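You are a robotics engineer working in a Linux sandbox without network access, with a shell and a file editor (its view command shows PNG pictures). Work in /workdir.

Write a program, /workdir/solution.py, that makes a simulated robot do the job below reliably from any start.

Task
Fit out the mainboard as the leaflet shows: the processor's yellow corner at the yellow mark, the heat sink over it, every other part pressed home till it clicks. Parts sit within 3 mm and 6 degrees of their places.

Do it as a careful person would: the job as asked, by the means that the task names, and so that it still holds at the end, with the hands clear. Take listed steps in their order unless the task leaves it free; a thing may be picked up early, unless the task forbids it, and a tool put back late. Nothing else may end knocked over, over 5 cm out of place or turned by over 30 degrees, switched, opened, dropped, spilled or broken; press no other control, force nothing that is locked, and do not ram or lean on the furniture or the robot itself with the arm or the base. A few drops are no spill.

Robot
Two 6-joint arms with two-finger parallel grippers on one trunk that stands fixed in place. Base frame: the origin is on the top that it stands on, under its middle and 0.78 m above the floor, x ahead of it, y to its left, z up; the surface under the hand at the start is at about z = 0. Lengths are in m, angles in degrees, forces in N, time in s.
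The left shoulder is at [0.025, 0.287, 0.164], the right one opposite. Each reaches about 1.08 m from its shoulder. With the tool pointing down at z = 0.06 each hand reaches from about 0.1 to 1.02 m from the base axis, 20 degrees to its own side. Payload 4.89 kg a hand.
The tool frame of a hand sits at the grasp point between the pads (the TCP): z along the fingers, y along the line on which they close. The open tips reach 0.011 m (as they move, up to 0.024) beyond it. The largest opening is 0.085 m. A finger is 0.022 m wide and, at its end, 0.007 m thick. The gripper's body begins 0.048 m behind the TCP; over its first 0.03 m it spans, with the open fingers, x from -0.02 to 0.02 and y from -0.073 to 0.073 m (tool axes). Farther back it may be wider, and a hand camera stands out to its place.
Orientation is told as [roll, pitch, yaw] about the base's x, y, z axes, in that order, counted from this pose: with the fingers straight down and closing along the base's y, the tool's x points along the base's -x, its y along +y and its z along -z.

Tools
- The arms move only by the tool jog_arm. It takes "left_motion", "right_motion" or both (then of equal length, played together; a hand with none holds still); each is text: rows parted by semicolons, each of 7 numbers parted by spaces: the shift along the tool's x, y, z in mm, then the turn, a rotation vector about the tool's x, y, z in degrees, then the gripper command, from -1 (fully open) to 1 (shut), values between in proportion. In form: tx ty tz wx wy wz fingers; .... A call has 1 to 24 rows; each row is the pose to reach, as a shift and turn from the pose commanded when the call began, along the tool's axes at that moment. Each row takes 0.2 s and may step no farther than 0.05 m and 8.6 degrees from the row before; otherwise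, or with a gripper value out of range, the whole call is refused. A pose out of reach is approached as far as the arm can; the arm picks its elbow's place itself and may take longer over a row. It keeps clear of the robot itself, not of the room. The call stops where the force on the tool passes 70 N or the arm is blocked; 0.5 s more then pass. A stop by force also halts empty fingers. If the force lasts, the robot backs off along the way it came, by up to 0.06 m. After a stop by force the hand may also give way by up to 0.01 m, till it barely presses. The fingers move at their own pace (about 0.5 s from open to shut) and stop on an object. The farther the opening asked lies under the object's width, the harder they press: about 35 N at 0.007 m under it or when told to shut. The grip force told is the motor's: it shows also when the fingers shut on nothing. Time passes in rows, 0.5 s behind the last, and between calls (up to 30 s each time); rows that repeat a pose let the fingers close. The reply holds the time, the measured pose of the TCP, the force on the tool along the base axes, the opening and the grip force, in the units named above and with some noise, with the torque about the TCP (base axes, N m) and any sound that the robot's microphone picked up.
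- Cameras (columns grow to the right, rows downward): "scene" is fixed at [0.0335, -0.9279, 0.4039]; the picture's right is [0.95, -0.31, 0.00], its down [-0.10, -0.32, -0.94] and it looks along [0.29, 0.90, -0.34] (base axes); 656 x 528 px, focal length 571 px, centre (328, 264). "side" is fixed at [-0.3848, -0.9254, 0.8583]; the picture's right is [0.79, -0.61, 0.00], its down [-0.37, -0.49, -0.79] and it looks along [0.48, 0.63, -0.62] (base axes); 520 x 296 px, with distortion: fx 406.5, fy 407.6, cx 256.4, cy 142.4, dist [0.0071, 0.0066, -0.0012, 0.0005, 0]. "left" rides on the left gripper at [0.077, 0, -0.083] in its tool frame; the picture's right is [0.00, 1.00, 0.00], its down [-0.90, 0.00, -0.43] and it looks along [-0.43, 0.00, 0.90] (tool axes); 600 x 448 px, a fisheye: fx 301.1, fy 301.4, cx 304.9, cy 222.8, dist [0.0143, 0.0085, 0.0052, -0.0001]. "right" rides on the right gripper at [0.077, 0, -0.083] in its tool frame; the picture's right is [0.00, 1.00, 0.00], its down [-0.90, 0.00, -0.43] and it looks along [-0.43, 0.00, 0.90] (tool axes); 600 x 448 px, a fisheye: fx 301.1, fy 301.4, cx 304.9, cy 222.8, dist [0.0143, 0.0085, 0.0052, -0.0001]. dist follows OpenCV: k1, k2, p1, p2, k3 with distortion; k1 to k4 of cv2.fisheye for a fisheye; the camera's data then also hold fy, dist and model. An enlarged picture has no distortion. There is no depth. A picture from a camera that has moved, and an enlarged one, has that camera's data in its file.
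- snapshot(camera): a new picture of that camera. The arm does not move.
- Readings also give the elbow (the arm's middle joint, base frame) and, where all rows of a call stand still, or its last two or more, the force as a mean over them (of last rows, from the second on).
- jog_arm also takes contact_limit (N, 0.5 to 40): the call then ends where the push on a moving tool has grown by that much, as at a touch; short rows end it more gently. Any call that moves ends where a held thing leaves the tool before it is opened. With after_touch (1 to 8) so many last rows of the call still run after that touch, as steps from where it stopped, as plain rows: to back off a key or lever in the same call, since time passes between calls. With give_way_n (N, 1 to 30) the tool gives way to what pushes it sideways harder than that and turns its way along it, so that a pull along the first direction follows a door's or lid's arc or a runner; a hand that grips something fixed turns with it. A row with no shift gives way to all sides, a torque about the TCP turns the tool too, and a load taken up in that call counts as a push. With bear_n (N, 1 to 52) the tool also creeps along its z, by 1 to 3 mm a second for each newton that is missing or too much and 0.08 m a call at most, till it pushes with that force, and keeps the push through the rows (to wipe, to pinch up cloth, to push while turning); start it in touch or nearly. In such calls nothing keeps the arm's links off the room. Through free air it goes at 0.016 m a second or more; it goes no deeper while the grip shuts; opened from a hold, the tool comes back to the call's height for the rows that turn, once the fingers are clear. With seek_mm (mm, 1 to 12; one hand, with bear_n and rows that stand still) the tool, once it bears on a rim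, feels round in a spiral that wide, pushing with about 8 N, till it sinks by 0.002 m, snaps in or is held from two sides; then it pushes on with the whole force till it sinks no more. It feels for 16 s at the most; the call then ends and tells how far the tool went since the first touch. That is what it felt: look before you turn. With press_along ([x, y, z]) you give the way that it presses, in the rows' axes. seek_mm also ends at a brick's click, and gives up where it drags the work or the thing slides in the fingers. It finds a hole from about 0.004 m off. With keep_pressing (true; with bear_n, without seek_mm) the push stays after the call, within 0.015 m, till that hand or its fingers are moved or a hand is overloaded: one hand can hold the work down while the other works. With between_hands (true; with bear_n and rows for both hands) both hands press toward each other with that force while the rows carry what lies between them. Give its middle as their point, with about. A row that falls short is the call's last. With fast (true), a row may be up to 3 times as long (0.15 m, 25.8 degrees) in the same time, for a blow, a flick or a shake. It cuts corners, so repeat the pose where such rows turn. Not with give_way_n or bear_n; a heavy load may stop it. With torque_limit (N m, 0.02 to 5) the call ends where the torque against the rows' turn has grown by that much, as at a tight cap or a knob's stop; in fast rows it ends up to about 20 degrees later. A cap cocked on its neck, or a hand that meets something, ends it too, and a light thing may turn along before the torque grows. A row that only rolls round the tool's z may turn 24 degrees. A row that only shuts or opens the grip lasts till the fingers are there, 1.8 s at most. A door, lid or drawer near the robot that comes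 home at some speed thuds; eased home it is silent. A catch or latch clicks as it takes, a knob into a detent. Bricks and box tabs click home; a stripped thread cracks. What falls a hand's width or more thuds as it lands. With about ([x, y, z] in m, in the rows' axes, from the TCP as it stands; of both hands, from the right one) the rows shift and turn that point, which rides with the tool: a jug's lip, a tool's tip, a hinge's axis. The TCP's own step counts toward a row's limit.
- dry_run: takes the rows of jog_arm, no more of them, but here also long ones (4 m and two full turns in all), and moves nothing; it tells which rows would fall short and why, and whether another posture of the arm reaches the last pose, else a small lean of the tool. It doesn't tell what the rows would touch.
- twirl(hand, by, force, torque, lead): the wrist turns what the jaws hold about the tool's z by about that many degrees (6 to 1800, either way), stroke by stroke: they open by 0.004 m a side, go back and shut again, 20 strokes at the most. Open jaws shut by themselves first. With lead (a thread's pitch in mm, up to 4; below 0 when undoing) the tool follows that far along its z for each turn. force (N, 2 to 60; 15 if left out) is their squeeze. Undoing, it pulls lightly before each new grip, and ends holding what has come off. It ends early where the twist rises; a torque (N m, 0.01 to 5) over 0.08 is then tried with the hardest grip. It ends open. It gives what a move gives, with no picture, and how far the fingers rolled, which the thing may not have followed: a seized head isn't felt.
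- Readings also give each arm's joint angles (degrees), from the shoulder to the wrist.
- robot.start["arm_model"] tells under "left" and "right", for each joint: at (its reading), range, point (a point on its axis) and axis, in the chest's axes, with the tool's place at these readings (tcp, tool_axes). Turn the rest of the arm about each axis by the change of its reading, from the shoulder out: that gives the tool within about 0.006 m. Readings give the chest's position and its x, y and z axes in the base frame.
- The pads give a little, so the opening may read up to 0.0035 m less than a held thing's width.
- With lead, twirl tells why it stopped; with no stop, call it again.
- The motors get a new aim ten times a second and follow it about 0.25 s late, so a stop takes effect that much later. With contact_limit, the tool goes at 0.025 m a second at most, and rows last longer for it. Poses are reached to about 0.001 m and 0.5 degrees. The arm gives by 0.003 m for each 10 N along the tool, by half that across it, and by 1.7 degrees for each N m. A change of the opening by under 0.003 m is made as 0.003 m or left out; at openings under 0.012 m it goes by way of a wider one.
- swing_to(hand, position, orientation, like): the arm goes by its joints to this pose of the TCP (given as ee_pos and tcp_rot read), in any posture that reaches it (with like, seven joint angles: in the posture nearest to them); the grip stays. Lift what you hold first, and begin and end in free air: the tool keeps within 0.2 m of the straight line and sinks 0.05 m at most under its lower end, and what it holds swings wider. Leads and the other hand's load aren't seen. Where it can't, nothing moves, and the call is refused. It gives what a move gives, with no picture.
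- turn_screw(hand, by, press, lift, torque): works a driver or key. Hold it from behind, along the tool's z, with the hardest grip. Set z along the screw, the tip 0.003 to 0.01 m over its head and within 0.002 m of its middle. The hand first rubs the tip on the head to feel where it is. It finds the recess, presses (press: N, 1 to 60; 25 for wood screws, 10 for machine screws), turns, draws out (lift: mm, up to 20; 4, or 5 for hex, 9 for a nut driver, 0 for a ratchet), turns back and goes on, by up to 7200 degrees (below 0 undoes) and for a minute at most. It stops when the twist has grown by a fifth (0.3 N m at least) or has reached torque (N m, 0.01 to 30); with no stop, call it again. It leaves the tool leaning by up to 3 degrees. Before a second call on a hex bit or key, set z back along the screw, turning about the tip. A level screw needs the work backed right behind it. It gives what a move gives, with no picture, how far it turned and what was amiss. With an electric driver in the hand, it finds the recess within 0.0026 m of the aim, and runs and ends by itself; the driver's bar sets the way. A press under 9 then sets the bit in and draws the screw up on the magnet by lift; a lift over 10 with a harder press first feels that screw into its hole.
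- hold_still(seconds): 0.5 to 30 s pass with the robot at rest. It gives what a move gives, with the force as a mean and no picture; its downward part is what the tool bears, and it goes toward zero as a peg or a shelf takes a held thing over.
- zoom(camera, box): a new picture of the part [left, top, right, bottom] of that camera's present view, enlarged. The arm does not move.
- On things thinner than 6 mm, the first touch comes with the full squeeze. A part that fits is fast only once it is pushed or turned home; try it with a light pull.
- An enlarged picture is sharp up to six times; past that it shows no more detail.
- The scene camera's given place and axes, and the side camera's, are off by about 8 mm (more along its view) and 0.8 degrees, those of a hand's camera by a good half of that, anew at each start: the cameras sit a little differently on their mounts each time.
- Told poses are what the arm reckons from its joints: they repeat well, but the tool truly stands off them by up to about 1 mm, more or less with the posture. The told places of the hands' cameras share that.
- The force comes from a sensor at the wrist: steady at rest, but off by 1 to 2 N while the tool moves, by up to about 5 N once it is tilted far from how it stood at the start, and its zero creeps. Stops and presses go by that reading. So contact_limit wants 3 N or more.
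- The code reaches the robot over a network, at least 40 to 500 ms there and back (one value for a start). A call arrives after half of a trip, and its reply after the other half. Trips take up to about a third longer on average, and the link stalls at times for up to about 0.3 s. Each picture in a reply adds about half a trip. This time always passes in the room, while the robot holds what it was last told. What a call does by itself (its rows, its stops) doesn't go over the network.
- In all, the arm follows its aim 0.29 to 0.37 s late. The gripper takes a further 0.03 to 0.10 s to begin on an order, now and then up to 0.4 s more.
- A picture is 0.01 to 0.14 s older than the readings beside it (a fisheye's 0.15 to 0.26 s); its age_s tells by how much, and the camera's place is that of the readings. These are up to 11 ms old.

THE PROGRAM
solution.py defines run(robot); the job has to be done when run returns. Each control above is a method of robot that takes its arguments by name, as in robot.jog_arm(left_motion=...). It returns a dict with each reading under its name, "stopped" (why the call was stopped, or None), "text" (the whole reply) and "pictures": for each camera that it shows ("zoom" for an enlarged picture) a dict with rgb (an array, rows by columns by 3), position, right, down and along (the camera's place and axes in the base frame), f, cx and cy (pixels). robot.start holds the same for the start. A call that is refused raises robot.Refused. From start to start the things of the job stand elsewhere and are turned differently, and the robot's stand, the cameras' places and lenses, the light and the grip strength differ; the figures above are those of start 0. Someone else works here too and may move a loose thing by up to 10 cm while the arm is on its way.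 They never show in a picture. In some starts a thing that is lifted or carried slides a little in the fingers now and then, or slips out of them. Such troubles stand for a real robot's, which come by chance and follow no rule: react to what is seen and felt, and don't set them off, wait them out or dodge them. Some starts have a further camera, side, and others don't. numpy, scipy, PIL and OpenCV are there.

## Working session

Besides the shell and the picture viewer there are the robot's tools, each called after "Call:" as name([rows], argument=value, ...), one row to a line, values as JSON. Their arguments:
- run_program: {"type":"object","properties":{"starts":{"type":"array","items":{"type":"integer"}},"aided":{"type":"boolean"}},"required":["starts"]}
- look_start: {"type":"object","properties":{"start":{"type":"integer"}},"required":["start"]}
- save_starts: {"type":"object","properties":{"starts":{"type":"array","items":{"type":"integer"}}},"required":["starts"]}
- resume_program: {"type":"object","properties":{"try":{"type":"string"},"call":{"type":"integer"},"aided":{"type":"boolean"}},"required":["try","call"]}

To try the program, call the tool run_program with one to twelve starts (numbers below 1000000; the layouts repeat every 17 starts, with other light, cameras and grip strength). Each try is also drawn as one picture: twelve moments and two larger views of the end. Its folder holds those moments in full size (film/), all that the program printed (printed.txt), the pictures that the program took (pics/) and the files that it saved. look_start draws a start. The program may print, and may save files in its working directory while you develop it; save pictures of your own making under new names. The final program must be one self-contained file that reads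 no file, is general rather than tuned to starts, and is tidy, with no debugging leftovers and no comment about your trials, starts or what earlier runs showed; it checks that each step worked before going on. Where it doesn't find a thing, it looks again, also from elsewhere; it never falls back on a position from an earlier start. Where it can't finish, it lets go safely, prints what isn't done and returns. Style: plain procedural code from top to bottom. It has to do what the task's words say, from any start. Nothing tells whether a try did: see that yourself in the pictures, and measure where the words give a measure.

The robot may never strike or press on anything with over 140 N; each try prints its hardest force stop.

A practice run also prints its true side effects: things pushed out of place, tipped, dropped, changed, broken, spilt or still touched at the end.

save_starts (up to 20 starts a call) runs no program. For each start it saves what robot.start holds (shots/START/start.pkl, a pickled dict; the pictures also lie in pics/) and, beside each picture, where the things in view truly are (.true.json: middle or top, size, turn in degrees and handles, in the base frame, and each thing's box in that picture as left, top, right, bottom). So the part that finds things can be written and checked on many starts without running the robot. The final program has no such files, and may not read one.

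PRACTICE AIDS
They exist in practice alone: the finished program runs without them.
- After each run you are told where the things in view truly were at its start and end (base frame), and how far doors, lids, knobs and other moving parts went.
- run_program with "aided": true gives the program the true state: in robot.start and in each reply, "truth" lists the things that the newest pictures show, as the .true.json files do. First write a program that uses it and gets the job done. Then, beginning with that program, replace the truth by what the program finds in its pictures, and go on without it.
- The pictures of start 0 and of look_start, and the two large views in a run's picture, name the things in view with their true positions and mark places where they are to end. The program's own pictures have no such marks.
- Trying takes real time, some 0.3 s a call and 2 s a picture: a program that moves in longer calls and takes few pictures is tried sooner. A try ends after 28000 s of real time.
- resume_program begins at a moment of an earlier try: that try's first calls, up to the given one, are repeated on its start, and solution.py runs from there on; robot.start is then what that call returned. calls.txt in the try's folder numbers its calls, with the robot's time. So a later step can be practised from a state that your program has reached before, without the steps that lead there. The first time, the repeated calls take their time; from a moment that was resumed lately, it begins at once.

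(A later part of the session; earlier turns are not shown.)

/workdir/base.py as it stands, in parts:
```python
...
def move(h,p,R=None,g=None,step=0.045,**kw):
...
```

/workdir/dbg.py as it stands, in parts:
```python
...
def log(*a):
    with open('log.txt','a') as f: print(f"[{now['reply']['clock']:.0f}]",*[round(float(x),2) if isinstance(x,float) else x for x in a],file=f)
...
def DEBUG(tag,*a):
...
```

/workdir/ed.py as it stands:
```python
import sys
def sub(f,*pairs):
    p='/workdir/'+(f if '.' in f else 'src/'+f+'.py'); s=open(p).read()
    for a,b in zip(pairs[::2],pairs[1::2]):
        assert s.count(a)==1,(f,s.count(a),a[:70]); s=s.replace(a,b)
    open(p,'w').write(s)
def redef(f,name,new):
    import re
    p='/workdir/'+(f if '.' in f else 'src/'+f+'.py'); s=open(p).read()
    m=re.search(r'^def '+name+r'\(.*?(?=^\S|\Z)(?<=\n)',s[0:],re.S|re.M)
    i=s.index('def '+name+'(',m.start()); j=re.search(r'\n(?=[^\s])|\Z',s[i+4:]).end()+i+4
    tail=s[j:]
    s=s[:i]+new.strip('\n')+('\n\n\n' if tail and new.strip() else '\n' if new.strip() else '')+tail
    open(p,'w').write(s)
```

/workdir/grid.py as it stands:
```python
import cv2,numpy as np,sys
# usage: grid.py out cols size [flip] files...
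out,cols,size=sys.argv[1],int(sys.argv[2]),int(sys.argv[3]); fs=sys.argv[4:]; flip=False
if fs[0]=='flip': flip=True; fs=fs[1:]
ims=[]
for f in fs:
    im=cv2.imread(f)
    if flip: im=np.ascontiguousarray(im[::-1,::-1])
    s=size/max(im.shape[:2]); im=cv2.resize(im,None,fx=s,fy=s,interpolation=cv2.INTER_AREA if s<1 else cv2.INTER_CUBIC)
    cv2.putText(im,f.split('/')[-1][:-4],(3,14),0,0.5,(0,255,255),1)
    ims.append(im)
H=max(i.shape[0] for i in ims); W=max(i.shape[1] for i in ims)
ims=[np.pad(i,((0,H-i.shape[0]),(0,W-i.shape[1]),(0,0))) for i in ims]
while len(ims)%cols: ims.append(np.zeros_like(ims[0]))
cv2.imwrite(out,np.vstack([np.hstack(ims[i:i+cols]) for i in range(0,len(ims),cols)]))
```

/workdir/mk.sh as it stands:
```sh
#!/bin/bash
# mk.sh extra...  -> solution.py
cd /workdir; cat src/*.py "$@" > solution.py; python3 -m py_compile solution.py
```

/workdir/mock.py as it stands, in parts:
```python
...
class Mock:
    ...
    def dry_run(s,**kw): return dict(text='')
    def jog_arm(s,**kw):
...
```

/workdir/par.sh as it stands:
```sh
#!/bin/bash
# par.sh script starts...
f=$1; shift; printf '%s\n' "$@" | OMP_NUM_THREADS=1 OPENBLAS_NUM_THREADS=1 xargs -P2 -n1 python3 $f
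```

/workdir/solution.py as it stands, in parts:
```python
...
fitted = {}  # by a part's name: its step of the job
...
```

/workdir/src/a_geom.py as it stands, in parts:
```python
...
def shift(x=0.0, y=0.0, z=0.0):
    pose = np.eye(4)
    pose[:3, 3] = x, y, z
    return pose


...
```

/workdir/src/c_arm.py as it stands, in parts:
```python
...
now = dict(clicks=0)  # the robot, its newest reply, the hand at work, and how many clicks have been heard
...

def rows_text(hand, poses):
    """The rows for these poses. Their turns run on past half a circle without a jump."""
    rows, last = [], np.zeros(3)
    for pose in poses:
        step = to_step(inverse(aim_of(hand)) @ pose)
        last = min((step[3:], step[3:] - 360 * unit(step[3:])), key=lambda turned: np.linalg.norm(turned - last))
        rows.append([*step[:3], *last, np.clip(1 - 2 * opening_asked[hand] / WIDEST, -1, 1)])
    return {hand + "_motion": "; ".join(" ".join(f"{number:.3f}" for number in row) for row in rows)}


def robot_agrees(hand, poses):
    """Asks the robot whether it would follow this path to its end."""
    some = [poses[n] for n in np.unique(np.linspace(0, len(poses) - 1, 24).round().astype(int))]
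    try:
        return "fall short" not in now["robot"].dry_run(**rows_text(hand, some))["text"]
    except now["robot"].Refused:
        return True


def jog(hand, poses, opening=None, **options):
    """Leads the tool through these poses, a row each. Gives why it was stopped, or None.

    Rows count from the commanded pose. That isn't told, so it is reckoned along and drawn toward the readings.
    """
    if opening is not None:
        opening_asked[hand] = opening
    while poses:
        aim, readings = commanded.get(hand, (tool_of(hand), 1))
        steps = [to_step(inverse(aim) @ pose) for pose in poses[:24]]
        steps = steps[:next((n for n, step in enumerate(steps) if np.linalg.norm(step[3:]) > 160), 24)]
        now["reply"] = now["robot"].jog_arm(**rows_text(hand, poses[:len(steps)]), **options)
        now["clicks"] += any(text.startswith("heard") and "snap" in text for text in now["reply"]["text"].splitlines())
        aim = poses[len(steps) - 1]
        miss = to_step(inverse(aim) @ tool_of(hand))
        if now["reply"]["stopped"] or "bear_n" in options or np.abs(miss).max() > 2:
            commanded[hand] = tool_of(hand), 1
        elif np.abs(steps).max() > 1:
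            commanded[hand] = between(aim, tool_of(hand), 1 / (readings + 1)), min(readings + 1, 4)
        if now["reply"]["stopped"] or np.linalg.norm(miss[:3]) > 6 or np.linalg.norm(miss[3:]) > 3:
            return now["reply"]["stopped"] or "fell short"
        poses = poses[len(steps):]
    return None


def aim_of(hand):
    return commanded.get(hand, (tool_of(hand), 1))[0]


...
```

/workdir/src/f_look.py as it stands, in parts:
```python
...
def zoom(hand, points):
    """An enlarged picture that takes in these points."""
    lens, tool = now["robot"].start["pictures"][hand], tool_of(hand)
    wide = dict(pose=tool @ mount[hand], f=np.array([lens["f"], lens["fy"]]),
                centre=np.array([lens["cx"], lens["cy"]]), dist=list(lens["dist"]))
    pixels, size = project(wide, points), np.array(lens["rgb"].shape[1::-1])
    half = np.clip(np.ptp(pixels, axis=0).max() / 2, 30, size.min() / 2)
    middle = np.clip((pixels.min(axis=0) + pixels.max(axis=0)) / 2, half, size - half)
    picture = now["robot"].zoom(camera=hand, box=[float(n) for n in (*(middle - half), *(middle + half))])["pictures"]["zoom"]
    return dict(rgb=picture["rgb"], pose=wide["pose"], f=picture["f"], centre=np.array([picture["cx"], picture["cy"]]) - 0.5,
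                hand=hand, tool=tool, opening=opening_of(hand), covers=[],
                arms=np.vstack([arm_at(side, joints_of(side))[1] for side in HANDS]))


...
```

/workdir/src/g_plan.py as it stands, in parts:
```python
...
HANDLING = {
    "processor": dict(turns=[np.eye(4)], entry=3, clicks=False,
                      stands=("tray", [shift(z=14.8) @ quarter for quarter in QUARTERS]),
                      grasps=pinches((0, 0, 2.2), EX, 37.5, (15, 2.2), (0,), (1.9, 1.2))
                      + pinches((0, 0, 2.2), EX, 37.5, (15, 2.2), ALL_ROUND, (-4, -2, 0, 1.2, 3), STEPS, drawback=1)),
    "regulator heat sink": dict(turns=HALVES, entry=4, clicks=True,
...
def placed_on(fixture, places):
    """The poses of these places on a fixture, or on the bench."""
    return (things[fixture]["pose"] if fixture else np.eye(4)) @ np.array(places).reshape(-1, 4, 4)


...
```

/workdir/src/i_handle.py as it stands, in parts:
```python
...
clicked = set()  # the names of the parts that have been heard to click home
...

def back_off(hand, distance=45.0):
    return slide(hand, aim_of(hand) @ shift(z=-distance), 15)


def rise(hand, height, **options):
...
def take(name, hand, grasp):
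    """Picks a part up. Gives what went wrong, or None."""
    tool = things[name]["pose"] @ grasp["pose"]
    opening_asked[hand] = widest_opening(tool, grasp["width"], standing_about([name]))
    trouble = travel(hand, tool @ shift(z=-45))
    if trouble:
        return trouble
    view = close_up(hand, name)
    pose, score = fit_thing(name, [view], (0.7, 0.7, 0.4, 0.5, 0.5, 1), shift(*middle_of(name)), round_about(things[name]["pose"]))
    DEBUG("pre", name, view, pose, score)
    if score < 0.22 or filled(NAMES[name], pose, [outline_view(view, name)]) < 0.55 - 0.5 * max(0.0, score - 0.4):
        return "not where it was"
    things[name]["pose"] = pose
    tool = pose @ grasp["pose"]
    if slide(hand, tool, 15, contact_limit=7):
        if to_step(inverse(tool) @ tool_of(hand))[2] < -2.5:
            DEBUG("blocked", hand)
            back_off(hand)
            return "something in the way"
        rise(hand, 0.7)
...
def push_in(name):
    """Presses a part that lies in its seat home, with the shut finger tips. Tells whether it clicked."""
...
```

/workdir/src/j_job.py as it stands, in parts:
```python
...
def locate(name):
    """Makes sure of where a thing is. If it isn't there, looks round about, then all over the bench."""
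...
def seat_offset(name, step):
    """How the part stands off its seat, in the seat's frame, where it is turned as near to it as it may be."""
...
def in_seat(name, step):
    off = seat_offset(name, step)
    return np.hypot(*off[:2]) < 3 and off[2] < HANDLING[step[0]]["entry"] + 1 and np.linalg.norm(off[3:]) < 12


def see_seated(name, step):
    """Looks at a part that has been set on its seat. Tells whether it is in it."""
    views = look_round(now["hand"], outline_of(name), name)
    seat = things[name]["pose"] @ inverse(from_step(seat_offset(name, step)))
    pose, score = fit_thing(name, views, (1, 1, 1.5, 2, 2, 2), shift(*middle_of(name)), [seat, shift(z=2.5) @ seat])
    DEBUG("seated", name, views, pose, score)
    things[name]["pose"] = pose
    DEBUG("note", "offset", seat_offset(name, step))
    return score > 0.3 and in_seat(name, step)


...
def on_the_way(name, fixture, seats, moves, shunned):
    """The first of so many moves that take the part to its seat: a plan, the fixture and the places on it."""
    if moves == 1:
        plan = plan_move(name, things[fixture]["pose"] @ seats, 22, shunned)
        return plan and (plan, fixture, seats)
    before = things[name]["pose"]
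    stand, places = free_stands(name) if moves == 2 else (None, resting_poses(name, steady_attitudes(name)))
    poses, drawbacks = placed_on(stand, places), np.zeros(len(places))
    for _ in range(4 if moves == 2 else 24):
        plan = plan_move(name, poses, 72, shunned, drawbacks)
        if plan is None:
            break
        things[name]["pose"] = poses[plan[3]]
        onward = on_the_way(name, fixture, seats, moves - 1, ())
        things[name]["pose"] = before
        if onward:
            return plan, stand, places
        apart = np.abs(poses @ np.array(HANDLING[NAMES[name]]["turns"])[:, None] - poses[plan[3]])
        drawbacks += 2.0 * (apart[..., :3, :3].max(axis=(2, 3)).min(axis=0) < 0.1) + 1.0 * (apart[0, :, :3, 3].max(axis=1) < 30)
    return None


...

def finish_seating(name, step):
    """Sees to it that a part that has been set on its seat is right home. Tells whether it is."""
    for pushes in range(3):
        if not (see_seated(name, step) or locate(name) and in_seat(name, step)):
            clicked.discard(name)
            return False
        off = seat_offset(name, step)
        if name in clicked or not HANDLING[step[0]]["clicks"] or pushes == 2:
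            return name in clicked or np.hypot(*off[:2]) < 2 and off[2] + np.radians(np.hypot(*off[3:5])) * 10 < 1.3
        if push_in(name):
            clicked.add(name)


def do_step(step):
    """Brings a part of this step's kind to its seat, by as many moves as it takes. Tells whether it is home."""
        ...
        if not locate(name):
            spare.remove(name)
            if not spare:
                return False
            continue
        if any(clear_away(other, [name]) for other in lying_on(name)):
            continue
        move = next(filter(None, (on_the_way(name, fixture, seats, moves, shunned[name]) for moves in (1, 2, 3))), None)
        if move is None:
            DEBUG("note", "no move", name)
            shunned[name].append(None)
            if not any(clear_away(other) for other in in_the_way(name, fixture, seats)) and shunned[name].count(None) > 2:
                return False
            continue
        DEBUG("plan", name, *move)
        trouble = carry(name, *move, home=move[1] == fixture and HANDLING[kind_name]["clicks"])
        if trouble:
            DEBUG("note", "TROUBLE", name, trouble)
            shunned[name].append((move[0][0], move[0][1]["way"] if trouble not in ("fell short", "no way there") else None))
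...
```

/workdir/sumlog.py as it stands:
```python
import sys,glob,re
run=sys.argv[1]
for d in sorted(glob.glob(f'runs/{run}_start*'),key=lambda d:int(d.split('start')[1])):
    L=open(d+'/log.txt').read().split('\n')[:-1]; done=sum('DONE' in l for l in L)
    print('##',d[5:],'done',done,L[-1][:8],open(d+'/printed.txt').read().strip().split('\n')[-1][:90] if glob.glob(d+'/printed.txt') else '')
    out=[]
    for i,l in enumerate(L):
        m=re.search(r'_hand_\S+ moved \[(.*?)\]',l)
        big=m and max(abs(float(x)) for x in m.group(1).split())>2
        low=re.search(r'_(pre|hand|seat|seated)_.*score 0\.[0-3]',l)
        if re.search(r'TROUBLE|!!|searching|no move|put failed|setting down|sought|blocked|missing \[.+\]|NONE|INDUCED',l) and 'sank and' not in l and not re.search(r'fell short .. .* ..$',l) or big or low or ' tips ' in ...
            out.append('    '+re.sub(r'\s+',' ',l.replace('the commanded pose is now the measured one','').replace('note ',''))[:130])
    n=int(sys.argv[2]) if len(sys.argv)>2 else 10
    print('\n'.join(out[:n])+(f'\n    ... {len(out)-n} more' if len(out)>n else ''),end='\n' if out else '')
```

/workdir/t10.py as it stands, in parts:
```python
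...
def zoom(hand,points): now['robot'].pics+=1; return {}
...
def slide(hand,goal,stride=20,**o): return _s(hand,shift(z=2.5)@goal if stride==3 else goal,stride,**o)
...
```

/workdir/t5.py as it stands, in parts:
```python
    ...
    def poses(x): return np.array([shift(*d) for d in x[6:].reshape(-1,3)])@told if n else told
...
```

```bash
cd /workdir; python3 - <<'EOF'
from ed import *
sub('c_arm','''def rows_text(hand, poses):''','''def call(control, **arguments):
    """Uses one of the robot's controls, and counts the clicks that it hears."""
    reply = getattr(now["robot"], control)(**arguments)
    now["clicks"] += any(text.startswith("heard") and "snap" in text for text in reply["text"].splitlines())
    return reply


def rows_text(hand, poses):''',
'''now["robot"].dry_run(**rows_text(hand, some))["text"]''','''call("dry_run", **rows_text(hand, some))["text"]''',
'''        now["reply"] = now["robot"].jog_arm(**rows_text(hand, poses[:len(steps)]), **options)
        now["clicks"] += any(text.startswith("heard") and "snap" in text for text in now["reply"]["text"].splitlines())
''','''        now["reply"] = call("jog_arm", **rows_text(hand, poses[:len(steps)]), **options)
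''')
sub('f_look','''now["robot"].zoom(camera=hand, box=''','''call("zoom", camera=hand, box=''')
redef('j_job','finish_seating','''
def finish_seating(name, step):
    """Sees to it that a part that has been set on its seat is right home. Tells whether it is."""
    for pushes in range(3):
        if not (see_seated(name, step) or locate(name) and in_seat(name, step)):
            clicked.discard(name)
            return False
        if not HANDLING[step[0]]["clicks"]:
            return lies_flush(name, step)
        if name in clicked or pushes == 2:
            return name in clicked
        if push_in(name):
            clicked.add(name)
''')
sub('j_job','''def see_seated(name, step):''','''def lies_flush(name, step):
    off = seat_offset(name, step)
    return np.hypot(*off[:2]) < 2 and off[2] < 1.5 and np.linalg.norm(off[3:]) < 4


def see_seated(name, step):''',
'''    poses, drawbacks = placed_on(stand, places), np.zeros(len(places))
    for _ in range(4 if moves == 2 else 24):''','''    poses = placed_on(stand, places)
    drawbacks = 3.0 * (moves == 3) * (np.linalg.norm((poses - before)[:, :3, 3], axis=1) < 50)
    for _ in range(4 if moves == 2 else 24):''',
'''        if move is None:
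            DEBUG("note", "no move", name)
''','''        if move is None and lies_flush(name, step):
            fitted[name] = step
            return True
        if move is None:
            DEBUG("note", "no move", name)
''',
'''        if trouble:
            DEBUG("note", "TROUBLE", name, trouble)
            shunned[name].append((move[0][0], move[0][1]["way"] if trouble not in ("fell short", "no way there") else None))
        elif move[1] == fixture and finish_seating(name, step):
            fitted[name] = step
            return True
''','''        if trouble: DEBUG("note", "TROUBLE", name, trouble)
        if in_seat(name, step) if trouble == "sits fast" else not trouble and move[1] == fixture and finish_seating(name, step):
            fitted[name] = step
            return True
        failure = move[0][0], None if trouble in ("fell short", "no way there") else move[0][1]["way"]
        shunned[name] = shunned[name] + [failure] if trouble or move[1] == fixture else []
''')
sub('i_handle','''def back_off(hand, distance=45.0):
    return slide(hand, aim_of(hand) @ shift(z=-distance), 15)''','''def back_off(hand, distance=45.0):
    """Draws the tool back. After a press, part of the way only takes the load off the arm, so it is gone again."""
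    goal = aim_of(hand) @ shift(z=-distance)
    return slide(hand, goal, 15) and slide(hand, goal, 15)''')
EOF
grep -n "def get\|class Mock" mock.py; ./mk.sh dbg.py; ./par.sh t10.py 1 8 2>&1 | cut -c1-700
```

```text
2:class Mock:
All parts are fitted.
1 calls 431 pics 159 clock 946 cpu 37 regulator1>None(r-60) regulator2>None(r-105) regulator2>None(r60) beeper>tray(r-45) pin1>tray(r-60) pin2>None(r-90) pin2>tray(l60) pin3>None(r-90) pin3>tray(l60) pin4>tray(r60) bluecard>None(l100) bluecard>hold(l60) yellowcard>None(r90) yellowcard>hold(r60)
All parts are fitted.
8 calls 422 pics 150 clock 1006 cpu 38 regulator1>None(r60) regulator2>None(l-90) regulator2>None(r60) beeper>tray(l45) pin1>tray(r-60) pin2>tray(r-60) pin3>tray(r-60) pin4>tray(r60) bluecard>None(l100) bluecard>hold(l60) yellowcard>hold(l70)
```

Call:
run_program(starts=[0,1,2,8], aided=true)

```text
start 0: the program ran to its end; ended at 2462 s after 1620 calls; force stops 0; side effects: none; picture: runs/018_start0/film.png
truly, at the start (base frame, m): processor middle [0.288, -0.214, 0.017], turned -89.0 degrees; round heat sink middle [0.526, -0.253, 0.018], turned -93.0 degrees; chipset heat sink middle [0.309, -0.4, 0.013], turned -123.0 degrees; regulator heat sink middle [0.339, -0.17, 0.012], turned 10.0 degrees; regulator heat sink middle [0.335, -0.263, 0.015], turned 88.0 degrees; coin cell middle [0.289, -0.272, 0.017], turned -89.0 degrees; beeper middle [0.634, -0.313, 0.007], turned 167.0 degrees; red memory stick middle [0.233, 0.27, 0.026], turned -76.0 degrees; red memory stick middle [0.24, 0.244, 0.026], turned -76.0 degrees; red memory stick middle [0.246, 0.218, 0.026], turned -76.0 degrees; red memory stick middle [0.253, 0.192, 0.026], turned -76.0 degrees; push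 pin middle [0.372, -0.452, 0.007], turned -112.0 degrees; push pin middle [0.21, -0.436, 0.007], turned -57.0 degrees; push pin middle [0.509, -0.155, 0.007], turned -125.0 degrees; push pin middle [0.449, -0.172, 0.007], turned 117.0 degrees; processor fan middle [0.491, -0.385, 0.008], turned 95.0 degrees
truly, at the end (base frame, m): processor middle [0.395, 0.0, 0.019], turned -90.0 degrees; round heat sink middle [0.395, 0.001, 0.039], turned -90.0 degrees; chipset heat sink middle [0.28, -0.08, 0.023], turned -90.0 degrees; regulator heat sink middle [0.46, -0.026, 0.026], turned 90.0 degrees; regulator heat sink middle [0.46, 0.026, 0.026], turned 90.0 degrees; coin cell middle [0.266, -0.026, 0.019], turned -78.0 degrees; beeper middle [0.304, -0.046, 0.022], turned 157.0 degrees; red memory stick middle [0.39, -0.065, 0.032], turned -90.0 degrees; red memory stick middle [0.39, -0.088, 0.032], turned -90.0 degrees; red memory stick middle [0.39, 0.088, 0.032], turned -90.0 degrees; red memory stick middle [0.39, 0.066, 0.032], turned -90.0 degrees; push pin middle [0.355, -0.04, 0.032], turned -91.0 degrees; push pin middle [0.435, -0.04, 0.032], turned 16.0 degrees; push pin middle [0.355, 0.04, 0.032], turned 96.0 degrees; push pin middle [0.434, 0.04, 0.033], turned 112.0 degrees; processor fan middle [0.395, 0.001, 0.059], turned 180.0 degrees
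All parts are fitted.

start 1: the program ran to its end; ended at 1626 s after 1187 calls; force stops 0; side effects: none; picture: runs/018_start1/film.png
truly, at the start (base frame, m): processor middle [0.28, -0.222, 0.017], turned -90.0 degrees; round heat sink middle [0.48, -0.25, 0.018], turned -84.0 degrees; chipset heat sink middle [0.149, -0.237, 0.009], turned 21.0 degrees; regulator heat sink middle [0.378, -0.187, 0.014], turned -28.0 degrees; regulator heat sink middle [0.361, -0.356, 0.015], turned -135.0 degrees; coin cell middle [0.28, -0.28, 0.017], turned -90.0 degrees; beeper middle [0.214, -0.201, 0.007], turned 176.0 degrees; red memory stick middle [0.333, 0.284, 0.026], turned -94.0 degrees; red memory stick middle [0.331, 0.257, 0.026], turned -94.0 degrees; red memory stick middle [0.329, 0.23, 0.026], turned -94.0 degrees; red memory stick middle [0.327, 0.203, 0.026], turned -94.0 degrees; push pin middle [0.53, -0.039, 0.007], turned 118.0 degrees; push pin middle [0.531, 0.076, 0.007], turned -17.0 degrees; push pin middle [0.197, -0.07, 0.007], turned -100.0 degrees; push pin middle [0.374, -0.466, 0.007], turned 137.0 degrees; processor fan middle [0.554, -0.406, 0.008], turned 171.0 degrees
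truly, at the end (base frame, m): processor middle [0.396, 0.0, 0.019], turned -90.0 degrees; round heat sink middle [0.396, 0.0, 0.039], turned -90.0 degrees; chipset heat sink middle [0.28, -0.08, 0.023], turned 90.0 degrees; regulator heat sink middle [0.46, 0.026, 0.026], turned -90.0 degrees; regulator heat sink middle [0.46, -0.026, 0.026], turned -90.0 degrees; coin cell middle [0.266, -0.026, 0.019], turned -66.0 degrees; beeper middle [0.304, -0.046, 0.022], turned -14.0 degrees; red memory stick middle [0.39, 0.066, 0.032], turned -90.0 degrees; red memory stick middle [0.39, -0.065, 0.032], turned -90.0 degrees; red memory stick middle [0.39, 0.088, 0.032], turned -90.0 degrees; red memory stick middle [0.39, -0.088, 0.032], turned -90.0 degrees; push pin middle [0.355, -0.04, 0.032], turned 162.0 degrees; push pin middle [0.435, -0.04, 0.032], turned -20.0 degrees; push pin middle [0.435, 0.04, 0.032], turned -52.0 degrees; push pin middle [0.355, 0.04, 0.032], turned -60.0 degrees; processor fan middle [0.396, 0.0, 0.059], turned -180.0 degrees
Not done: blue card, yellow card

start 2: the program ran to its end; ended at 1761 s after 1159 calls; force stops 0; side effects: none; picture: runs/018_start2/film.png
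truly, at the start (base frame, m): processor middle [0.28, -0.222, 0.017], turned -90.0 degrees; round heat sink middle [0.485, -0.245, 0.018], turned -90.0 degrees; chipset heat sink middle [0.28, -0.35, 0.017], turned -90.0 degrees; regulator heat sink middle [0.341, -0.176, 0.012], turned -65.0 degrees; regulator heat sink middle [0.423, -0.326, 0.011], turned -163.0 degrees; coin cell middle [0.28, -0.28, 0.017], turned -90.0 degrees; beeper middle [0.528, -0.127, 0.007], turned 13.0 degrees; red memory stick middle [0.198, 0.268, 0.026], turned -78.0 degrees; red memory stick middle [0.204, 0.242, 0.026], turned -78.0 degrees; red memory stick middle [0.209, 0.215, 0.026], turned -78.0 degrees; red memory stick middle [0.215, 0.189, 0.026], turned -78.0 degrees; push pin middle [0.335, -0.428, 0.007], turned 121.0 degrees; push pin middle [0.43, -0.277, 0.007], turned 177.0 degrees; push pin middle [0.577, -0.356, 0.007], turned 169.0 degrees; push pin middle [0.241, -0.137, 0.017], turned 0.0 degrees; processor fan middle [0.642, -0.23, 0.008], turned 23.0 degrees
truly, at the end (base frame, m): processor middle [0.396, 0.0, 0.019], turned -90.0 degrees; round heat sink middle [0.395, -0.001, 0.039], turned -90.0 degrees; chipset heat sink middle [0.28, -0.08, 0.023], turned -90.0 degrees; regulator heat sink middle [0.46, 0.026, 0.026], turned -90.0 degrees; regulator heat sink middle [0.46, -0.026, 0.026], turned -90.0 degrees; coin cell middle [0.266, -0.026, 0.019], turned -79.0 degrees; beeper middle [0.304, -0.046, 0.022], turned -166.0 degrees; red memory stick middle [0.39, -0.066, 0.032], turned -90.0 degrees; red memory stick middle [0.39, 0.065, 0.032], turned -90.0 degrees; red memory stick middle [0.39, 0.088, 0.032], turned -90.0 degrees; red memory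 stick middle [0.39, -0.088, 0.032], turned -90.0 degrees; push pin middle [0.355, -0.04, 0.032], turned -177.0 degrees; push pin middle [0.435, -0.04, 0.032], turned -62.0 degrees; push pin middle [0.435, 0.039, 0.033], turned 121.0 degrees; push pin middle [0.355, 0.04, 0.032], turned 173.0 degrees; processor fan middle [0.395, -0.001, 0.059], turned 90.0 degrees
Not done: blue card, yellow card

start 8: the program crashed; ended at 2286 s after 1510 calls; force stops 0; side effects: mb card rest tipped; mb card rest was pushed out of place; picture: runs/018_start8/film.png
truly, at the start (base frame, m): processor middle [0.23, -0.222, 0.017], turned -90.0 degrees; round heat sink middle [0.431, -0.238, 0.018], turned -92.0 degrees; chipset heat sink middle [0.211, -0.394, 0.016], turned -73.0 degrees; regulator heat sink middle [0.298, -0.207, 0.015], turned -151.0 degrees; regulator heat sink middle [0.323, -0.344, 0.015], turned -7.0 degrees; coin cell middle [0.23, -0.28, 0.017], turned -90.0 degrees; beeper middle [0.234, -0.153, 0.007], turned 114.0 degrees; red memory stick middle [0.224, 0.287, 0.026], turned -115.0 degrees; red memory stick middle [0.213, 0.262, 0.026], turned -115.0 degrees; red memory stick middle [0.201, 0.238, 0.026], turned -115.0 degrees; red memory stick middle [0.19, 0.213, 0.026], turned -115.0 degrees; push pin middle [0.039, -0.207, 0.007], turned -52.0 degrees; push pin middle [0.325, -0.459, 0.007], turned 166.0 degrees; push pin middle [0.407, -0.457, 0.007], turned -143.0 degrees; push pin middle [0.481, -0.367, 0.007], turned 100.0 degrees; processor fan middle [0.548, -0.356, 0.008], turned -172.0 degrees
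truly, at the end (base frame, m): processor middle [0.345, 0.0, 0.019], turned -90.0 degrees; round heat sink middle [0.345, 0.0, 0.039], turned -90.0 degrees; chipset heat sink middle [0.23, -0.08, 0.023], turned 90.0 degrees; regulator heat sink middle [0.41, 0.026, 0.026], turned -90.0 degrees; regulator heat sink middle [0.41, -0.026, 0.026], turned -90.0 degrees; coin cell middle [0.216, -0.026, 0.019], turned -81.0 degrees; beeper middle [0.254, -0.046, 0.022], turned 163.0 degrees; red memory stick middle [0.34, -0.066, 0.032], turned -90.0 degrees; red memory stick middle [0.34, 0.088, 0.032], turned -90.0 degrees; red memory stick middle [0.34, -0.088, 0.032], turned -90.0 degrees; red memory stick middle [0.34, 0.067, 0.032], turned -90.0 degrees; push pin middle [0.385, -0.04, 0.032], turned 45.0 degrees; push pin middle [0.385, 0.04, 0.032], turned -45.0 degrees; push pin middle [0.305, -0.04, 0.032], turned -61.0 degrees; push pin middle [0.305, 0.04, 0.032], turned 55.0 degrees; processor fan middle [0.345, 0.0, 0.059], turned -90.0 degrees
Traceback (most recent call last):
  File "solution.py", line 1876, in run
    while undone and "board" in things and do_step(undone[0]):
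                                           ~~~~~~~^^^^^^^^^^^
  File "solution.py", line 1850, in do_step
    move = next(filter(None, (on_the_way(name, fixture, seats, moves, shunned[name]) for moves in (1, 2, 3))), None)
  File "solution.py", line 1850, in <genexpr>
    move = next(filter(None, (on_the_way(name, fixture, seats, moves, shunned[name]) for moves in (1, 2, 3))), None)
                              ~~~~~~~~~~^^^^^^^^^^^^^^^^^^^^^^^^^^^^^^^^^^^^^^^^^^^^
  File "solution.py", line 1771, in on_the_way
    stand, places = free_stands(name) if moves == 2 else (None, resting_poses(name, steady_attitudes(name)))
                    ~~~~~~~~~~~^^^^^^
  File "solution.py", line 1053, in free_stands
    if gap(carried(things[fixture]["pose"] @ place, own), around) > 2]
                   ~~~~~~^^^^^^^^^
KeyError: 'holder'
```

```bash
cd /workdir; python3 sumlog.py 018 14; ls runs/018_start0/film | tail -4
```

```text
## 018_start0 done 18 [2456] n All parts are fitted.
    [595] 085_hand_coincell moved [ 1.5 0. -2.4 0. -8.9 -0. ] score 0.68 TRUE- [-1.4 -0.5 2.6] tilt 1 before TRUE- [ 0.1 -0.5 0.2] til
    [891] !! jog left fell short [] [ 206. -428. 63.] ["left hand out of reach, approached as far as the arm can: row 2 (row 2: the ar
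    [891] blocked [ 206.2 -427.8 63.1] F [-0.4 -0.5 0.8] w 27.5 
    [892] !! jog left fell short [] [ 207. -428. 89.] ['left hand out of reach, approached as far as the arm can: row 3 (row 3: the ar
    [893] !! jog left fell short [] [ 207. -428. 88.] ['left hand out of reach, approached as far as the arm can: row 1 (row 1: the ar
    [893] TROUBLE push pin 1 something in the way
    [936] !! jog left fell short [] [ 204. -427. 60.] ["left hand out of reach, approached as far as the arm can: row 1 (row 1: the ar
    [936] blocked [ 204.2 -427.4 59.6] F [ 0.1 -0.3 0.7] w 27.5 
    [937] !! jog left fell short [] [ 204. -427. 80.] ['left hand out of reach, approached as far as the arm can: row 3 (row 3: the ar
    [938] !! jog left fell short [] [ 204. -427. 80.] ['left hand out of reach, approached as far as the arm can: row 1 (row 1: the ar
    [938] TROUBLE push pin 1 something in the way
    [1044] !! jog left fell short [] [ 205. -429. 64.] ["left hand out of reach, approached as far as the arm can: row 2 (row 2: the a
    [1044] blocked [ 204.9 -428.7 63.8] F [-0.2 -0.3 1. ] w 27.5 
    [1045] !! jog left fell short [] [ 205. -428. 87.] ['left hand out of reach, approached as far as the arm can: row 3 (row 3: the a
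    ... 63 more
## 018_start1 done 16 [1621] o Not done: blue card, yellow card
    [514] 077_seat_tray moved [-0.3 0.1 0.1 0. -0. 0. ] score 0.36
    [841] 116_hand_pin1 moved [-0.5 0.7 -3. -0.2 -0.1 0. ] score 0.60 TRUE- [ 0.5 -1.1 2.2] tilt 0 before TRUE- [ 0. -0.4 -0.8] tilt 0
    [906] 125_hand_pin2 moved [-0.5 -0.8 -3. 0.2 -0.1 0. ] score 0.62 TRUE- [1. 0.8 2.3] tilt 0 before TRUE- [ 0.5 -0. -0.7] tilt 0
    [1122] 149_hand_pin4 moved [ 0.8 -0.2 -5.8 -0.4 -1.5 0. ] score 0.72 TRUE- [-2.3 1.2 4.5] tilt 3 before TRUE- [-1.5 1. -1.3] tilt 
    [1243] TROUBLE blue card no way there
    [1279] TROUBLE blue card no way there
    [1351] 168_hand_bluecard moved [ 11.5 0.1 -2.6 0.1 -18.5 0.1] score 0.61
    [1351] 169_seat_holder moved [ 0.4 -0.8 -0.2 -0. -0. 0. ] score 0.32
    [1380] 172_hand_bluecard moved [-0. -0. -0.5 0.2 -0.4 0. ] score 0.34
## 018_start2 done 16 [1752] 2 Not done: blue card, yellow card
    [953] 116_hand_pin1 moved [ 0.5 -0.2 -3. -0.2 -0.4 -0. ] score 0.67 TRUE- [-1.6 0.1 2.4] tilt 2 before TRUE- [-1.1 -0.1 -0.6] tilt
    [1058] 128_hand_pin2 moved [-0.4 -0.7 -2.9 -0.7 0.3 0. ] score 0.66 TRUE- [0.3 1.4 2.6] tilt 2 before TRUE- [-0.1 0.7 -0.3] tilt 2
    [1211] 146_hand_pin4 moved [-0.1 -0.2 -3.1 0.3 -0.2 -0. ] score 0.66 TRUE- [0.2 1.5 3. ] tilt 0 before TRUE- [ 0. 1.3 -0.1] tilt 0
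    [1308] no move blue card
    [1343] 162_seat_holder moved [-0.4 -0.2 0.1 -0. -0. -0. ] score 0.14
    [1343] put failed its place isn't where it was
    [1345] 164_seat_holder moved [-0.5 0.2 -0.1 0. 0. -0. ] score 0.22
    [1345] put failed its place isn't where it was
    [1345] setting down holder [430.24 323.72 8.2 ]
    [1347] 166_seat_holder moved [-0.3 0.4 -0.1 0. 0. -0. ] score 0.29
    [1451] blocked [469.4 322.7 86. ] F [-0.7 0. 1.7] w 16.1 touch 
    [1453] TROUBLE blue card something in the way
    [1466] blocked [469.4 322.6 85.6] F [-0.8 0.2 1.8] w 15.0 touch 
    [1467] TROUBLE blue card something in the way
    ... 15 more
## 018_start8 done 16 [2285] 1 KeyError: 'holder'
    [376] 055_hand_regulator1 moved [-0.1 -1.1 -5.9 -7.2 0. 0. ] score 0.56 TRUE- [-0.7 -0.1 5.9] tilt 0 before TRUE- [-0.7 -1.2 -0.1]
    [398] tips [411.6 25.3 63.4] F [0.3 0.1 1.4] w 0.0 touch 
    [644] 076_seat_board moved [ 0. -0.2 -0. 0. 0. -0. ] score 0.30
    [756] put failed no way there
    [756] put failed no way there
    [756] setting down tray [ 330.67 -366.46 14.91]
    [788] TROUBLE beeper no way there
    [947] 099_hand_stick1 moved [ 0.5 0.1 -2.4 -0. -0.6 -0.1] score 0.54 TRUE- [-1.6 -0.4 1.1] tilt 0 before TRUE- [-1.1 -0.3 -1.3] ti
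    [1238] 124_hand_pin1 moved [-0.3 0.5 -3. -0.3 -0.2 -0. ] score 0.68 TRUE- [ 0.1 -0.4 2.7] tilt 0 before TRUE- [-0.2 0.1 -0.3] tilt
    [1238] 125_seat_tray moved [-0.1 -0.2 -0. -0. -0. 0. ] score 0.39
    [1315] 133_hand_pin2 moved [-0.3 0.5 -3. -0.2 -0.1 -0. ] score 0.70 TRUE- [ 0.1 -0.8 3.1] tilt 0 before TRUE- [-0.2 -0.3 0.1] tilt
    [1391] 142_hand_pin3 moved [-0.1 -0.1 -3.1 0.3 -0.1 -0. ] score 0.65 TRUE- [-0.2 1.2 2.1] tilt 0 before TRUE- [-0.2 1.2 -1. ] tilt
    [1466] 152_seat_tray moved [ 0.2 -0.4 -0. -0. -0. 0. ] score 0.38
    [1590] !! jog left stopped in row 4 (left hand): the held thing left the tool; [] [337. 492. 54.] []
    ... 27 more
08_1372s.png
09_1692s.png
10_2087s.png
11_2462s.png
```

View /workdir/runs/018_start0/film.png

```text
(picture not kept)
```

```bash
cd /workdir; cat > q4.py <<'EOF'
import re,sys,glob,numpy as np
for d in sorted(glob.glob(f'runs/{sys.argv[1]}_start*')):
    for l in open(d+'/log.txt'):
        m=re.findall(r'TRUE- \[(.*?)\]',l)
        if not m: continue
        e=np.array(m[-1].split(),float)
        if np.abs(e).max()>1.9 and np.abs(e).max()<100: print(d[-6:],re.sub(r'\s+',' ',l)[:170])
EOF
python3 q4.py 018; grep -A200 "PLAN blue" runs/018_start0/log.txt | cut -c1-150 | sed 's/  */ /g' | head -70
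```

```text
start0 [1171] 139_seated_pin3 moved [-0.5 -0.6 2.4 0.2 -0.4 0. ] score 0.53 TRUE- [0.2 0.2 2.3] tilt 4 
start2 [1121] 136_pre_pin3 moved [ 2.6 0. -0.1 0. -0. 0. ] score 0.64 TRUE- [-3. 0.2 0.6] tilt 90 
start2 [1138] 137_hand_pin3 moved [-0.2 -0.2 0. -1. 0.9 -0. ] score 0.72 TRUE- [0.9 0.4 2.9] tilt 3 before TRUE- [0.7 0.3 3. ] tilt 3 
start8 [1006] 103_pre_stick2 moved [ 0.2 0.6 0. -0.1 -0. -0.6] score 0.74 TRUE- [-2.1 0.8 -0.1] tilt 0 
start8 [1087] 109_hand_stick3 moved [-0. 0. 0. -0. -0.1 0. ] score 0.54 TRUE- [-2. -0.4 0.1] tilt 0 before TRUE- [-2. -0.4 0.1] tilt 0 
start8 [1152] 114_hand_stick4 moved [-0.1 0. -0.1 -0. -0.1 0. ] score 0.53 TRUE- [-2.2 -0.4 0.5] tilt 0 before TRUE- [-2.3 -0.4 0.4] tilt 0 
[1744] == PLAN blue card left (0, 0, 1) cost 1.24 to board [-95. 47. 13. 0. 0. 0.] cpu 248
[1748] 182_pre_bluecard moved [-0. 0. 0. 0. -0.1 0. ] score 0.72
[1751] blocked [497.5 286.1 86. ] F [-0.7 -0.5 1.9] w 15.2 touch 
[1752] note TROUBLE blue card something in the way
[1757] 183_close_bluecard 2 [0.88, 0.88, 0.88] at [494.7 292.2 43.2] up [-0. -0. 1.] x [ 1. -0.05 0. ]
[1757] == PLAN blue card left (0, 0, 0) cost 1.24 to board [-95. 47. 13. 0. 0. 0.] cpu 250
[1768] 184_pre_bluecard moved [-2.5 0.3 0. 0.1 0.6 -0.1] score 0.79
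[1770] blocked [499.2 286.6 85.5] F [-0.4 -0.5 1.3] w 16.1 touch 
[1772] note TROUBLE blue card something in the way
[1777] 185_close_bluecard 2 [0.92, 0.87, 0.87] at [493.4 293.1 43.2] up [-0.04 0. 1. ] x [ 1. -0.05 0.04]
[1777] == PLAN blue card right (0, 0, 1) cost 1.24 to board [-95. 47. 13. 0. 0. 0.] cpu 253
[1789] 186_pre_bluecard moved [ 0.4 -0.3 -0.1 -0.1 -0.2 -0.2] score 0.48
[1792] blocked [498.7 286.5 86.1] F [-0.5 -0.9 1.4] w 15.6 touch 
[1793] note TROUBLE blue card something in the way
[1806] 187_close_bluecard 2 [0.93, 0.89, 0.89] at [493.9 292.6 43.7] up [-0.04 0. 1. ] x [ 1. -0.05 0.04]
[1806] == PLAN blue card right (0, 0, 0) cost 1.24 to board [-95. 47. 13. 0. 0. 0.] cpu 255
[1818] 188_pre_bluecard moved [-0.7 0.3 0. -0. -0.2 -0. ] score 0.83
[1821] blocked [498.4 286.8 86. ] F [-0.5 -0.9 0.7] w 15.6 touch 
[1822] note TROUBLE blue card something in the way
[1835] 189_close_bluecard 2 [0.94, 0.81, 0.81] at [494. 292.6 43.9] up [-0.04 -0. 1. ] x [ 1. -0.05 0.04]
[1835] == PLAN blue card left (0, 0, 0) cost 1.24 to board [-95. 47. 13. 0. 0. 0.] cpu 257
[1840] 190_pre_bluecard moved [ 0. 0. -0. -0.2 -0.2 -0.2] score 0.69
[1842] blocked [497.6 286.2 86. ] F [-0.7 -0.4 1.6] w 16.1 touch 
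[1844] note TROUBLE blue card something in the way
[1849] 191_close_bluecard 2 [0.93, 0.89, 0.89] at [493.5 293. 43.3] up [-0.04 0.01 1. ] x [ 1. -0.05 0.04]
[1849] == PLAN blue card left (0, 0, 1) cost 1.24 to board [-95. 47. 13. 0. 0. 0.] cpu 259
[1859] 192_pre_bluecard moved [-0.5 -0.2 -0.1 -0.1 -0.3 0. ] score 0.75
[1862] blocked [497.3 286.8 86. ] F [-1.1 -1. 1.2] w 15.2 touch 
[1864] note TROUBLE blue card something in the way
[1869] 193_close_bluecard 2 [0.78, 0.77, 0.72] at [493.9 291.8 44.1] up [-0.04 -0. 1. ] x [ 1. -0.06 0.04]
[1869] == PLAN blue card right (0, 0, 0) cost 1.24 to board [-95. 47. 13. 0. 0. 0.] cpu 261
[1880] 194_pre_bluecard moved [-0.1 0. -0. 0.3 0. 0.1] score 0.58
[1883] down [498.1 284.8 85.6] F [-0.6 -2.4 3.7] w 15.6 
[1884] shut [498.8 284.8 86.5] F [-0.5 -2.4 6.1] w 2.9 
[1886] lifted [498.7 284.8 108.8] F [-0.2 -1.6 -1.5] w 2.9 
[1889] 195_hand_bluecard moved [ 0.1 0.2 0. 1. -0.2 -0. ] score 0.55
[1889] 196_seat_board moved [ 0.5 0.1 -0. -0. 0. -0. ] score 0.57
[1892] touch [300.5 47.7 100.1] F [ 0.5 -2.4 -1.8] w 2.9 touch [ 0.7 0.3 10.1 0.1 -0.5 0. ]
[1894] press [300.8 47. 94.5] F [-0.6 -4.2 5.3] w 2.9 
[1894] light [300.8 47. 94.5] F [-0.6 -4.2 5.3] w 2.9 [ 0.9 0.1 4.5 0.5 -0.4 0.1]
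[1896] press [300.3 45.9 92.6] F [-3.1 -9.7 32.7] w 2.9 heard: snap 
[1896] pressed [300.3 45.9 92.6] F [-3.1 -9.7 32.7] w 2.9 heard: snap [ 0.1 -1.2 2.6 0.3 -0.2 0.1]
[1898] open [300.3 45.6 92.6] F [ 0.3 -1. -0.4] w 12.8 
[1899] !! jog right fell short [] [299. 46. 125.] []
[1905] 197_seated_bluecard moved [-0.2 1.1 -1.3 -0.5 1. -0. ] score 0.58
[1905] note offset [-0.67 -0.45 1.19 -0.2 0.75 0.08]
[1905] note DONE blue card
[1917] 198_close_yellowcard 2 [1.06, 1.05, 1.05] at [295.2 385.7 6.2] up [-0.04 -1. 0. ] x [0.06 0. 1. ]
[1917] == PLAN yellow card right (1, 90, 0) cost 4.59 to None [295. 503. 15. 69. -69. 69.] cpu 265
[1935] 199_pre_yellowcard moved [ 0.2 -0.3 -0.1 0.1 -0.1 -0.3] score 0.73
[1938] down [250.1 355. 28.4] F [-0.2 -1.5 0.1] w 16.1 
[1939] shut [250.2 354.9 28. ] F [ 0.1 -1.4 -0.2] w 2.0 
[1940] lifted [250.1 354.7 53.4] F [-0.2 -1.2 -1.4] w 2.0 
[1942] 200_hand_yellowcard moved [-0.2 0.2 -0.2 0.1 0.2 0.2] score 0.63
[1946] touch [240.4 437.3 27.9] F [-0.3 -1. 0.4] w 2.0 touch [-0.4 0.4 -0.2 0.3 -0. 0. ]
[1947] open [240.4 437.3 27.8] F [-0.5 -1.1 -0.2] w 12.1 
[1964] 201_close_yellowcard 2 [1.12, 1.12, 1.12] at [285.3 470.2 6.5] up [ 0. -1. -0.] x [ 0.06 -0. 1. ]
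[1964] == PLAN yellow card right (1, 90, 0) cost 4.54 to None [320. 428. 15. 69. -69. 69.] cpu 268
[1982] 202_pre_yellowcard moved [-0.2 -0.2 -0.1 0. 0. -0. ] score 0.78
[1986] down [242. 437.2 27. ] F [-0.2 -1.6 -0.6] w 16.1 
[1987] shut [242.1 437.3 27.1] F [ 0. -1.7 -0.2] w 2.0 
[1989] lifted [242. 437. 52.2] F [-0.5 -2.2 -1.4] w 2.0 
[1991] 203_hand_yellowcard moved [-0.2 0.2 -0.5 -0.2 0.2 0.2] score 0.62
[1995] touch [265.7 362.5 27.1] F [-0.3 -1.8 0.4] w 2.0 touch [-0.3 -0.2 -0.1 -0.1 -0.1 -0.2]
[1996] open [265.6 362.5 27. ] F [-0.3 -1.6 -0.5] w 12.1 
[2014] 204_close_yellowcard 2 [1.06, 1.06, 1.06] at [310.6 395.1 6.2] up [-0. -1. -0.] x [ 0.06 -0. 1. ]
[2014] == PLAN yellow card right (1, 90, 0) cost 4.59 to None [370. 478. 15. 69. -69. 69.] cpu 272
[2030] 205_pre_yellowcard moved [-0.1 0.2 -0.1 0. 0.2 0.2] score 0.84
[2033] down [268.9 362.5 28.6] F [-0.4 -2.1 -0.6] w 16.1 
[2034] shut [268.9 362.5 28.7] F [-0.2 -1.7 -0.7] w 2.0 
```

```bash
cd /workdir; d=runs/018_start0; python3 grid.py v/t.png 3 600 $d/183_close_bluecarda.jpg $d/183_close_bluecardb.jpg $d/182_pre_bluecarda.jpg $d/187_close_bluecarda.jpg $d/197_seated_bluecarda.jpg $d/197_seated_bluecardb.jpg; grep -A300 "PLAN yellow" runs/018_start0/log.txt | grep -i "PLAN\|troub\|!!\|touch.*touch\|press\|offset\|disag"| cut -c1-150 | sed 's/  */ /g' | tail -42
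```

```text
[1917] == PLAN yellow card right (1, 90, 0) cost 4.59 to None [295. 503. 15. 69. -69. 69.] cpu 265
[1946] touch [240.4 437.3 27.9] F [-0.3 -1. 0.4] w 2.0 touch [-0.4 0.4 -0.2 0.3 -0. 0. ]
[1964] == PLAN yellow card right (1, 90, 0) cost 4.54 to None [320. 428. 15. 69. -69. 69.] cpu 268
[1995] touch [265.7 362.5 27.1] F [-0.3 -1.8 0.4] w 2.0 touch [-0.3 -0.2 -0.1 -0.1 -0.1 -0.2]
[2014] == PLAN yellow card right (1, 90, 0) cost 4.59 to None [370. 478. 15. 69. -69. 69.] cpu 272
[2041] touch [316.5 412.1 28.3] F [-0.2 -1.5 0.5] w 2.0 touch [-0.1 -1.4 0.3 -0.3 -0.1 0.3]
[2063] == PLAN yellow card right (1, 90, 0) cost 4.59 to None [370. 403. 15. 69. -69. 69.] cpu 275
[2095] touch [316.1 337.7 29.4] F [-0.1 -1.5 0.5] w 2.0 touch [-0.1 -0.3 -0.7 0.3 0.1 0.1]
[2117] == PLAN yellow card right (1, 90, 0) cost 4.54 to None [370. 478. 15. 69. -69. 69.] cpu 282
[2148] touch [315.7 412.3 28.3] F [ 0. -1.5 0.3] w 2.0 touch [ 0.3 0. -0.4 0.1 -0.1 -0.3]
[2169] == PLAN yellow card right (1, 60, 0) cost 4.90 to holder [-19. 10. 8. 0. 0. 180.] cpu 286
[2190] disagrees left [351. 657. 415.] -> [-379. 704. 481.] 18 hort: row 2, 3, 4, 5, 6, 7, 8, 9, 10, 11, 12, 13, 14, 15, 16, 17, 18 (row 2: the arm 
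[2190] disagrees left [351. 657. 415.] -> [-240. 658. 361.] 15 hort: row 2, 3, 4, 5, 6, 7, 8, 9, 10, 11, 12, 13, 14, 15 (row 2: the arm would meet t
[2233] touch [315.7 327.4 27.5] F [-0.6 -1.5 -0.4] w 2.0 touch [ 0. -0.4 -0.4 -0.1 -0.1 0.2]
[2236] note TROUBLE yellow card no way there
[2248] == PLAN yellow card right (1, 60, 0) cost 4.90 to holder [-19. 10. 8. 0. 0. 180.] cpu 309
[2303] == PLAN yellow card right (1, 60, 1) cost 4.36 to holder [-19. 10. 8. 0. 0. 180.] cpu 313
[2354] == PLAN yellow card left (0, 0, 1) cost 1.24 to board [-135. 72. 13. 0. 0. 0.] cpu 316
[2363] note TROUBLE yellow card something in the way
[2368] == PLAN yellow card left (0, 0, 0) cost 1.24 to board [-135. 72. 13. 0. 0. 0.] cpu 319
[2379] note TROUBLE yellow card something in the way
[2384] == PLAN yellow card right (0, 0, 0) cost 1.24 to board [-135. 72. 13. 0. 0. 0.] cpu 320
[2400] note TROUBLE yellow card something in the way
[2414] == PLAN yellow card right (0, 0, 1) cost 1.24 to board [-135. 72. 13. 0. 0. 0.] cpu 323
[2443] touch [260.2 71.7 89.9] F [-0.8 -1.7 -0.2] w 2.9 touch [ 0.4 0.1 3.1 0.4 -0.1 -0. ]
[2444] press [260.1 71.7 89.7] F [-1.5 -1.2 8.4] w 2.9 
[2446] press [259.8 71.8 88.5] F [-4.7 -4.4 33.4] w 2.9 heard: snap 
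[2446] pressed [259.8 71.8 88.5] F [-4.7 -4.4 33.4] w 2.9 heard: snap [ 0.1 0.3 1.7 0.5 -0.2 -0. ]
[2450] !! jog right fell short [] [259. 70. 120.] []
[2456] note offset [ 0.11 -0.43 2.09 0.12 -0.1 -0. ]
```

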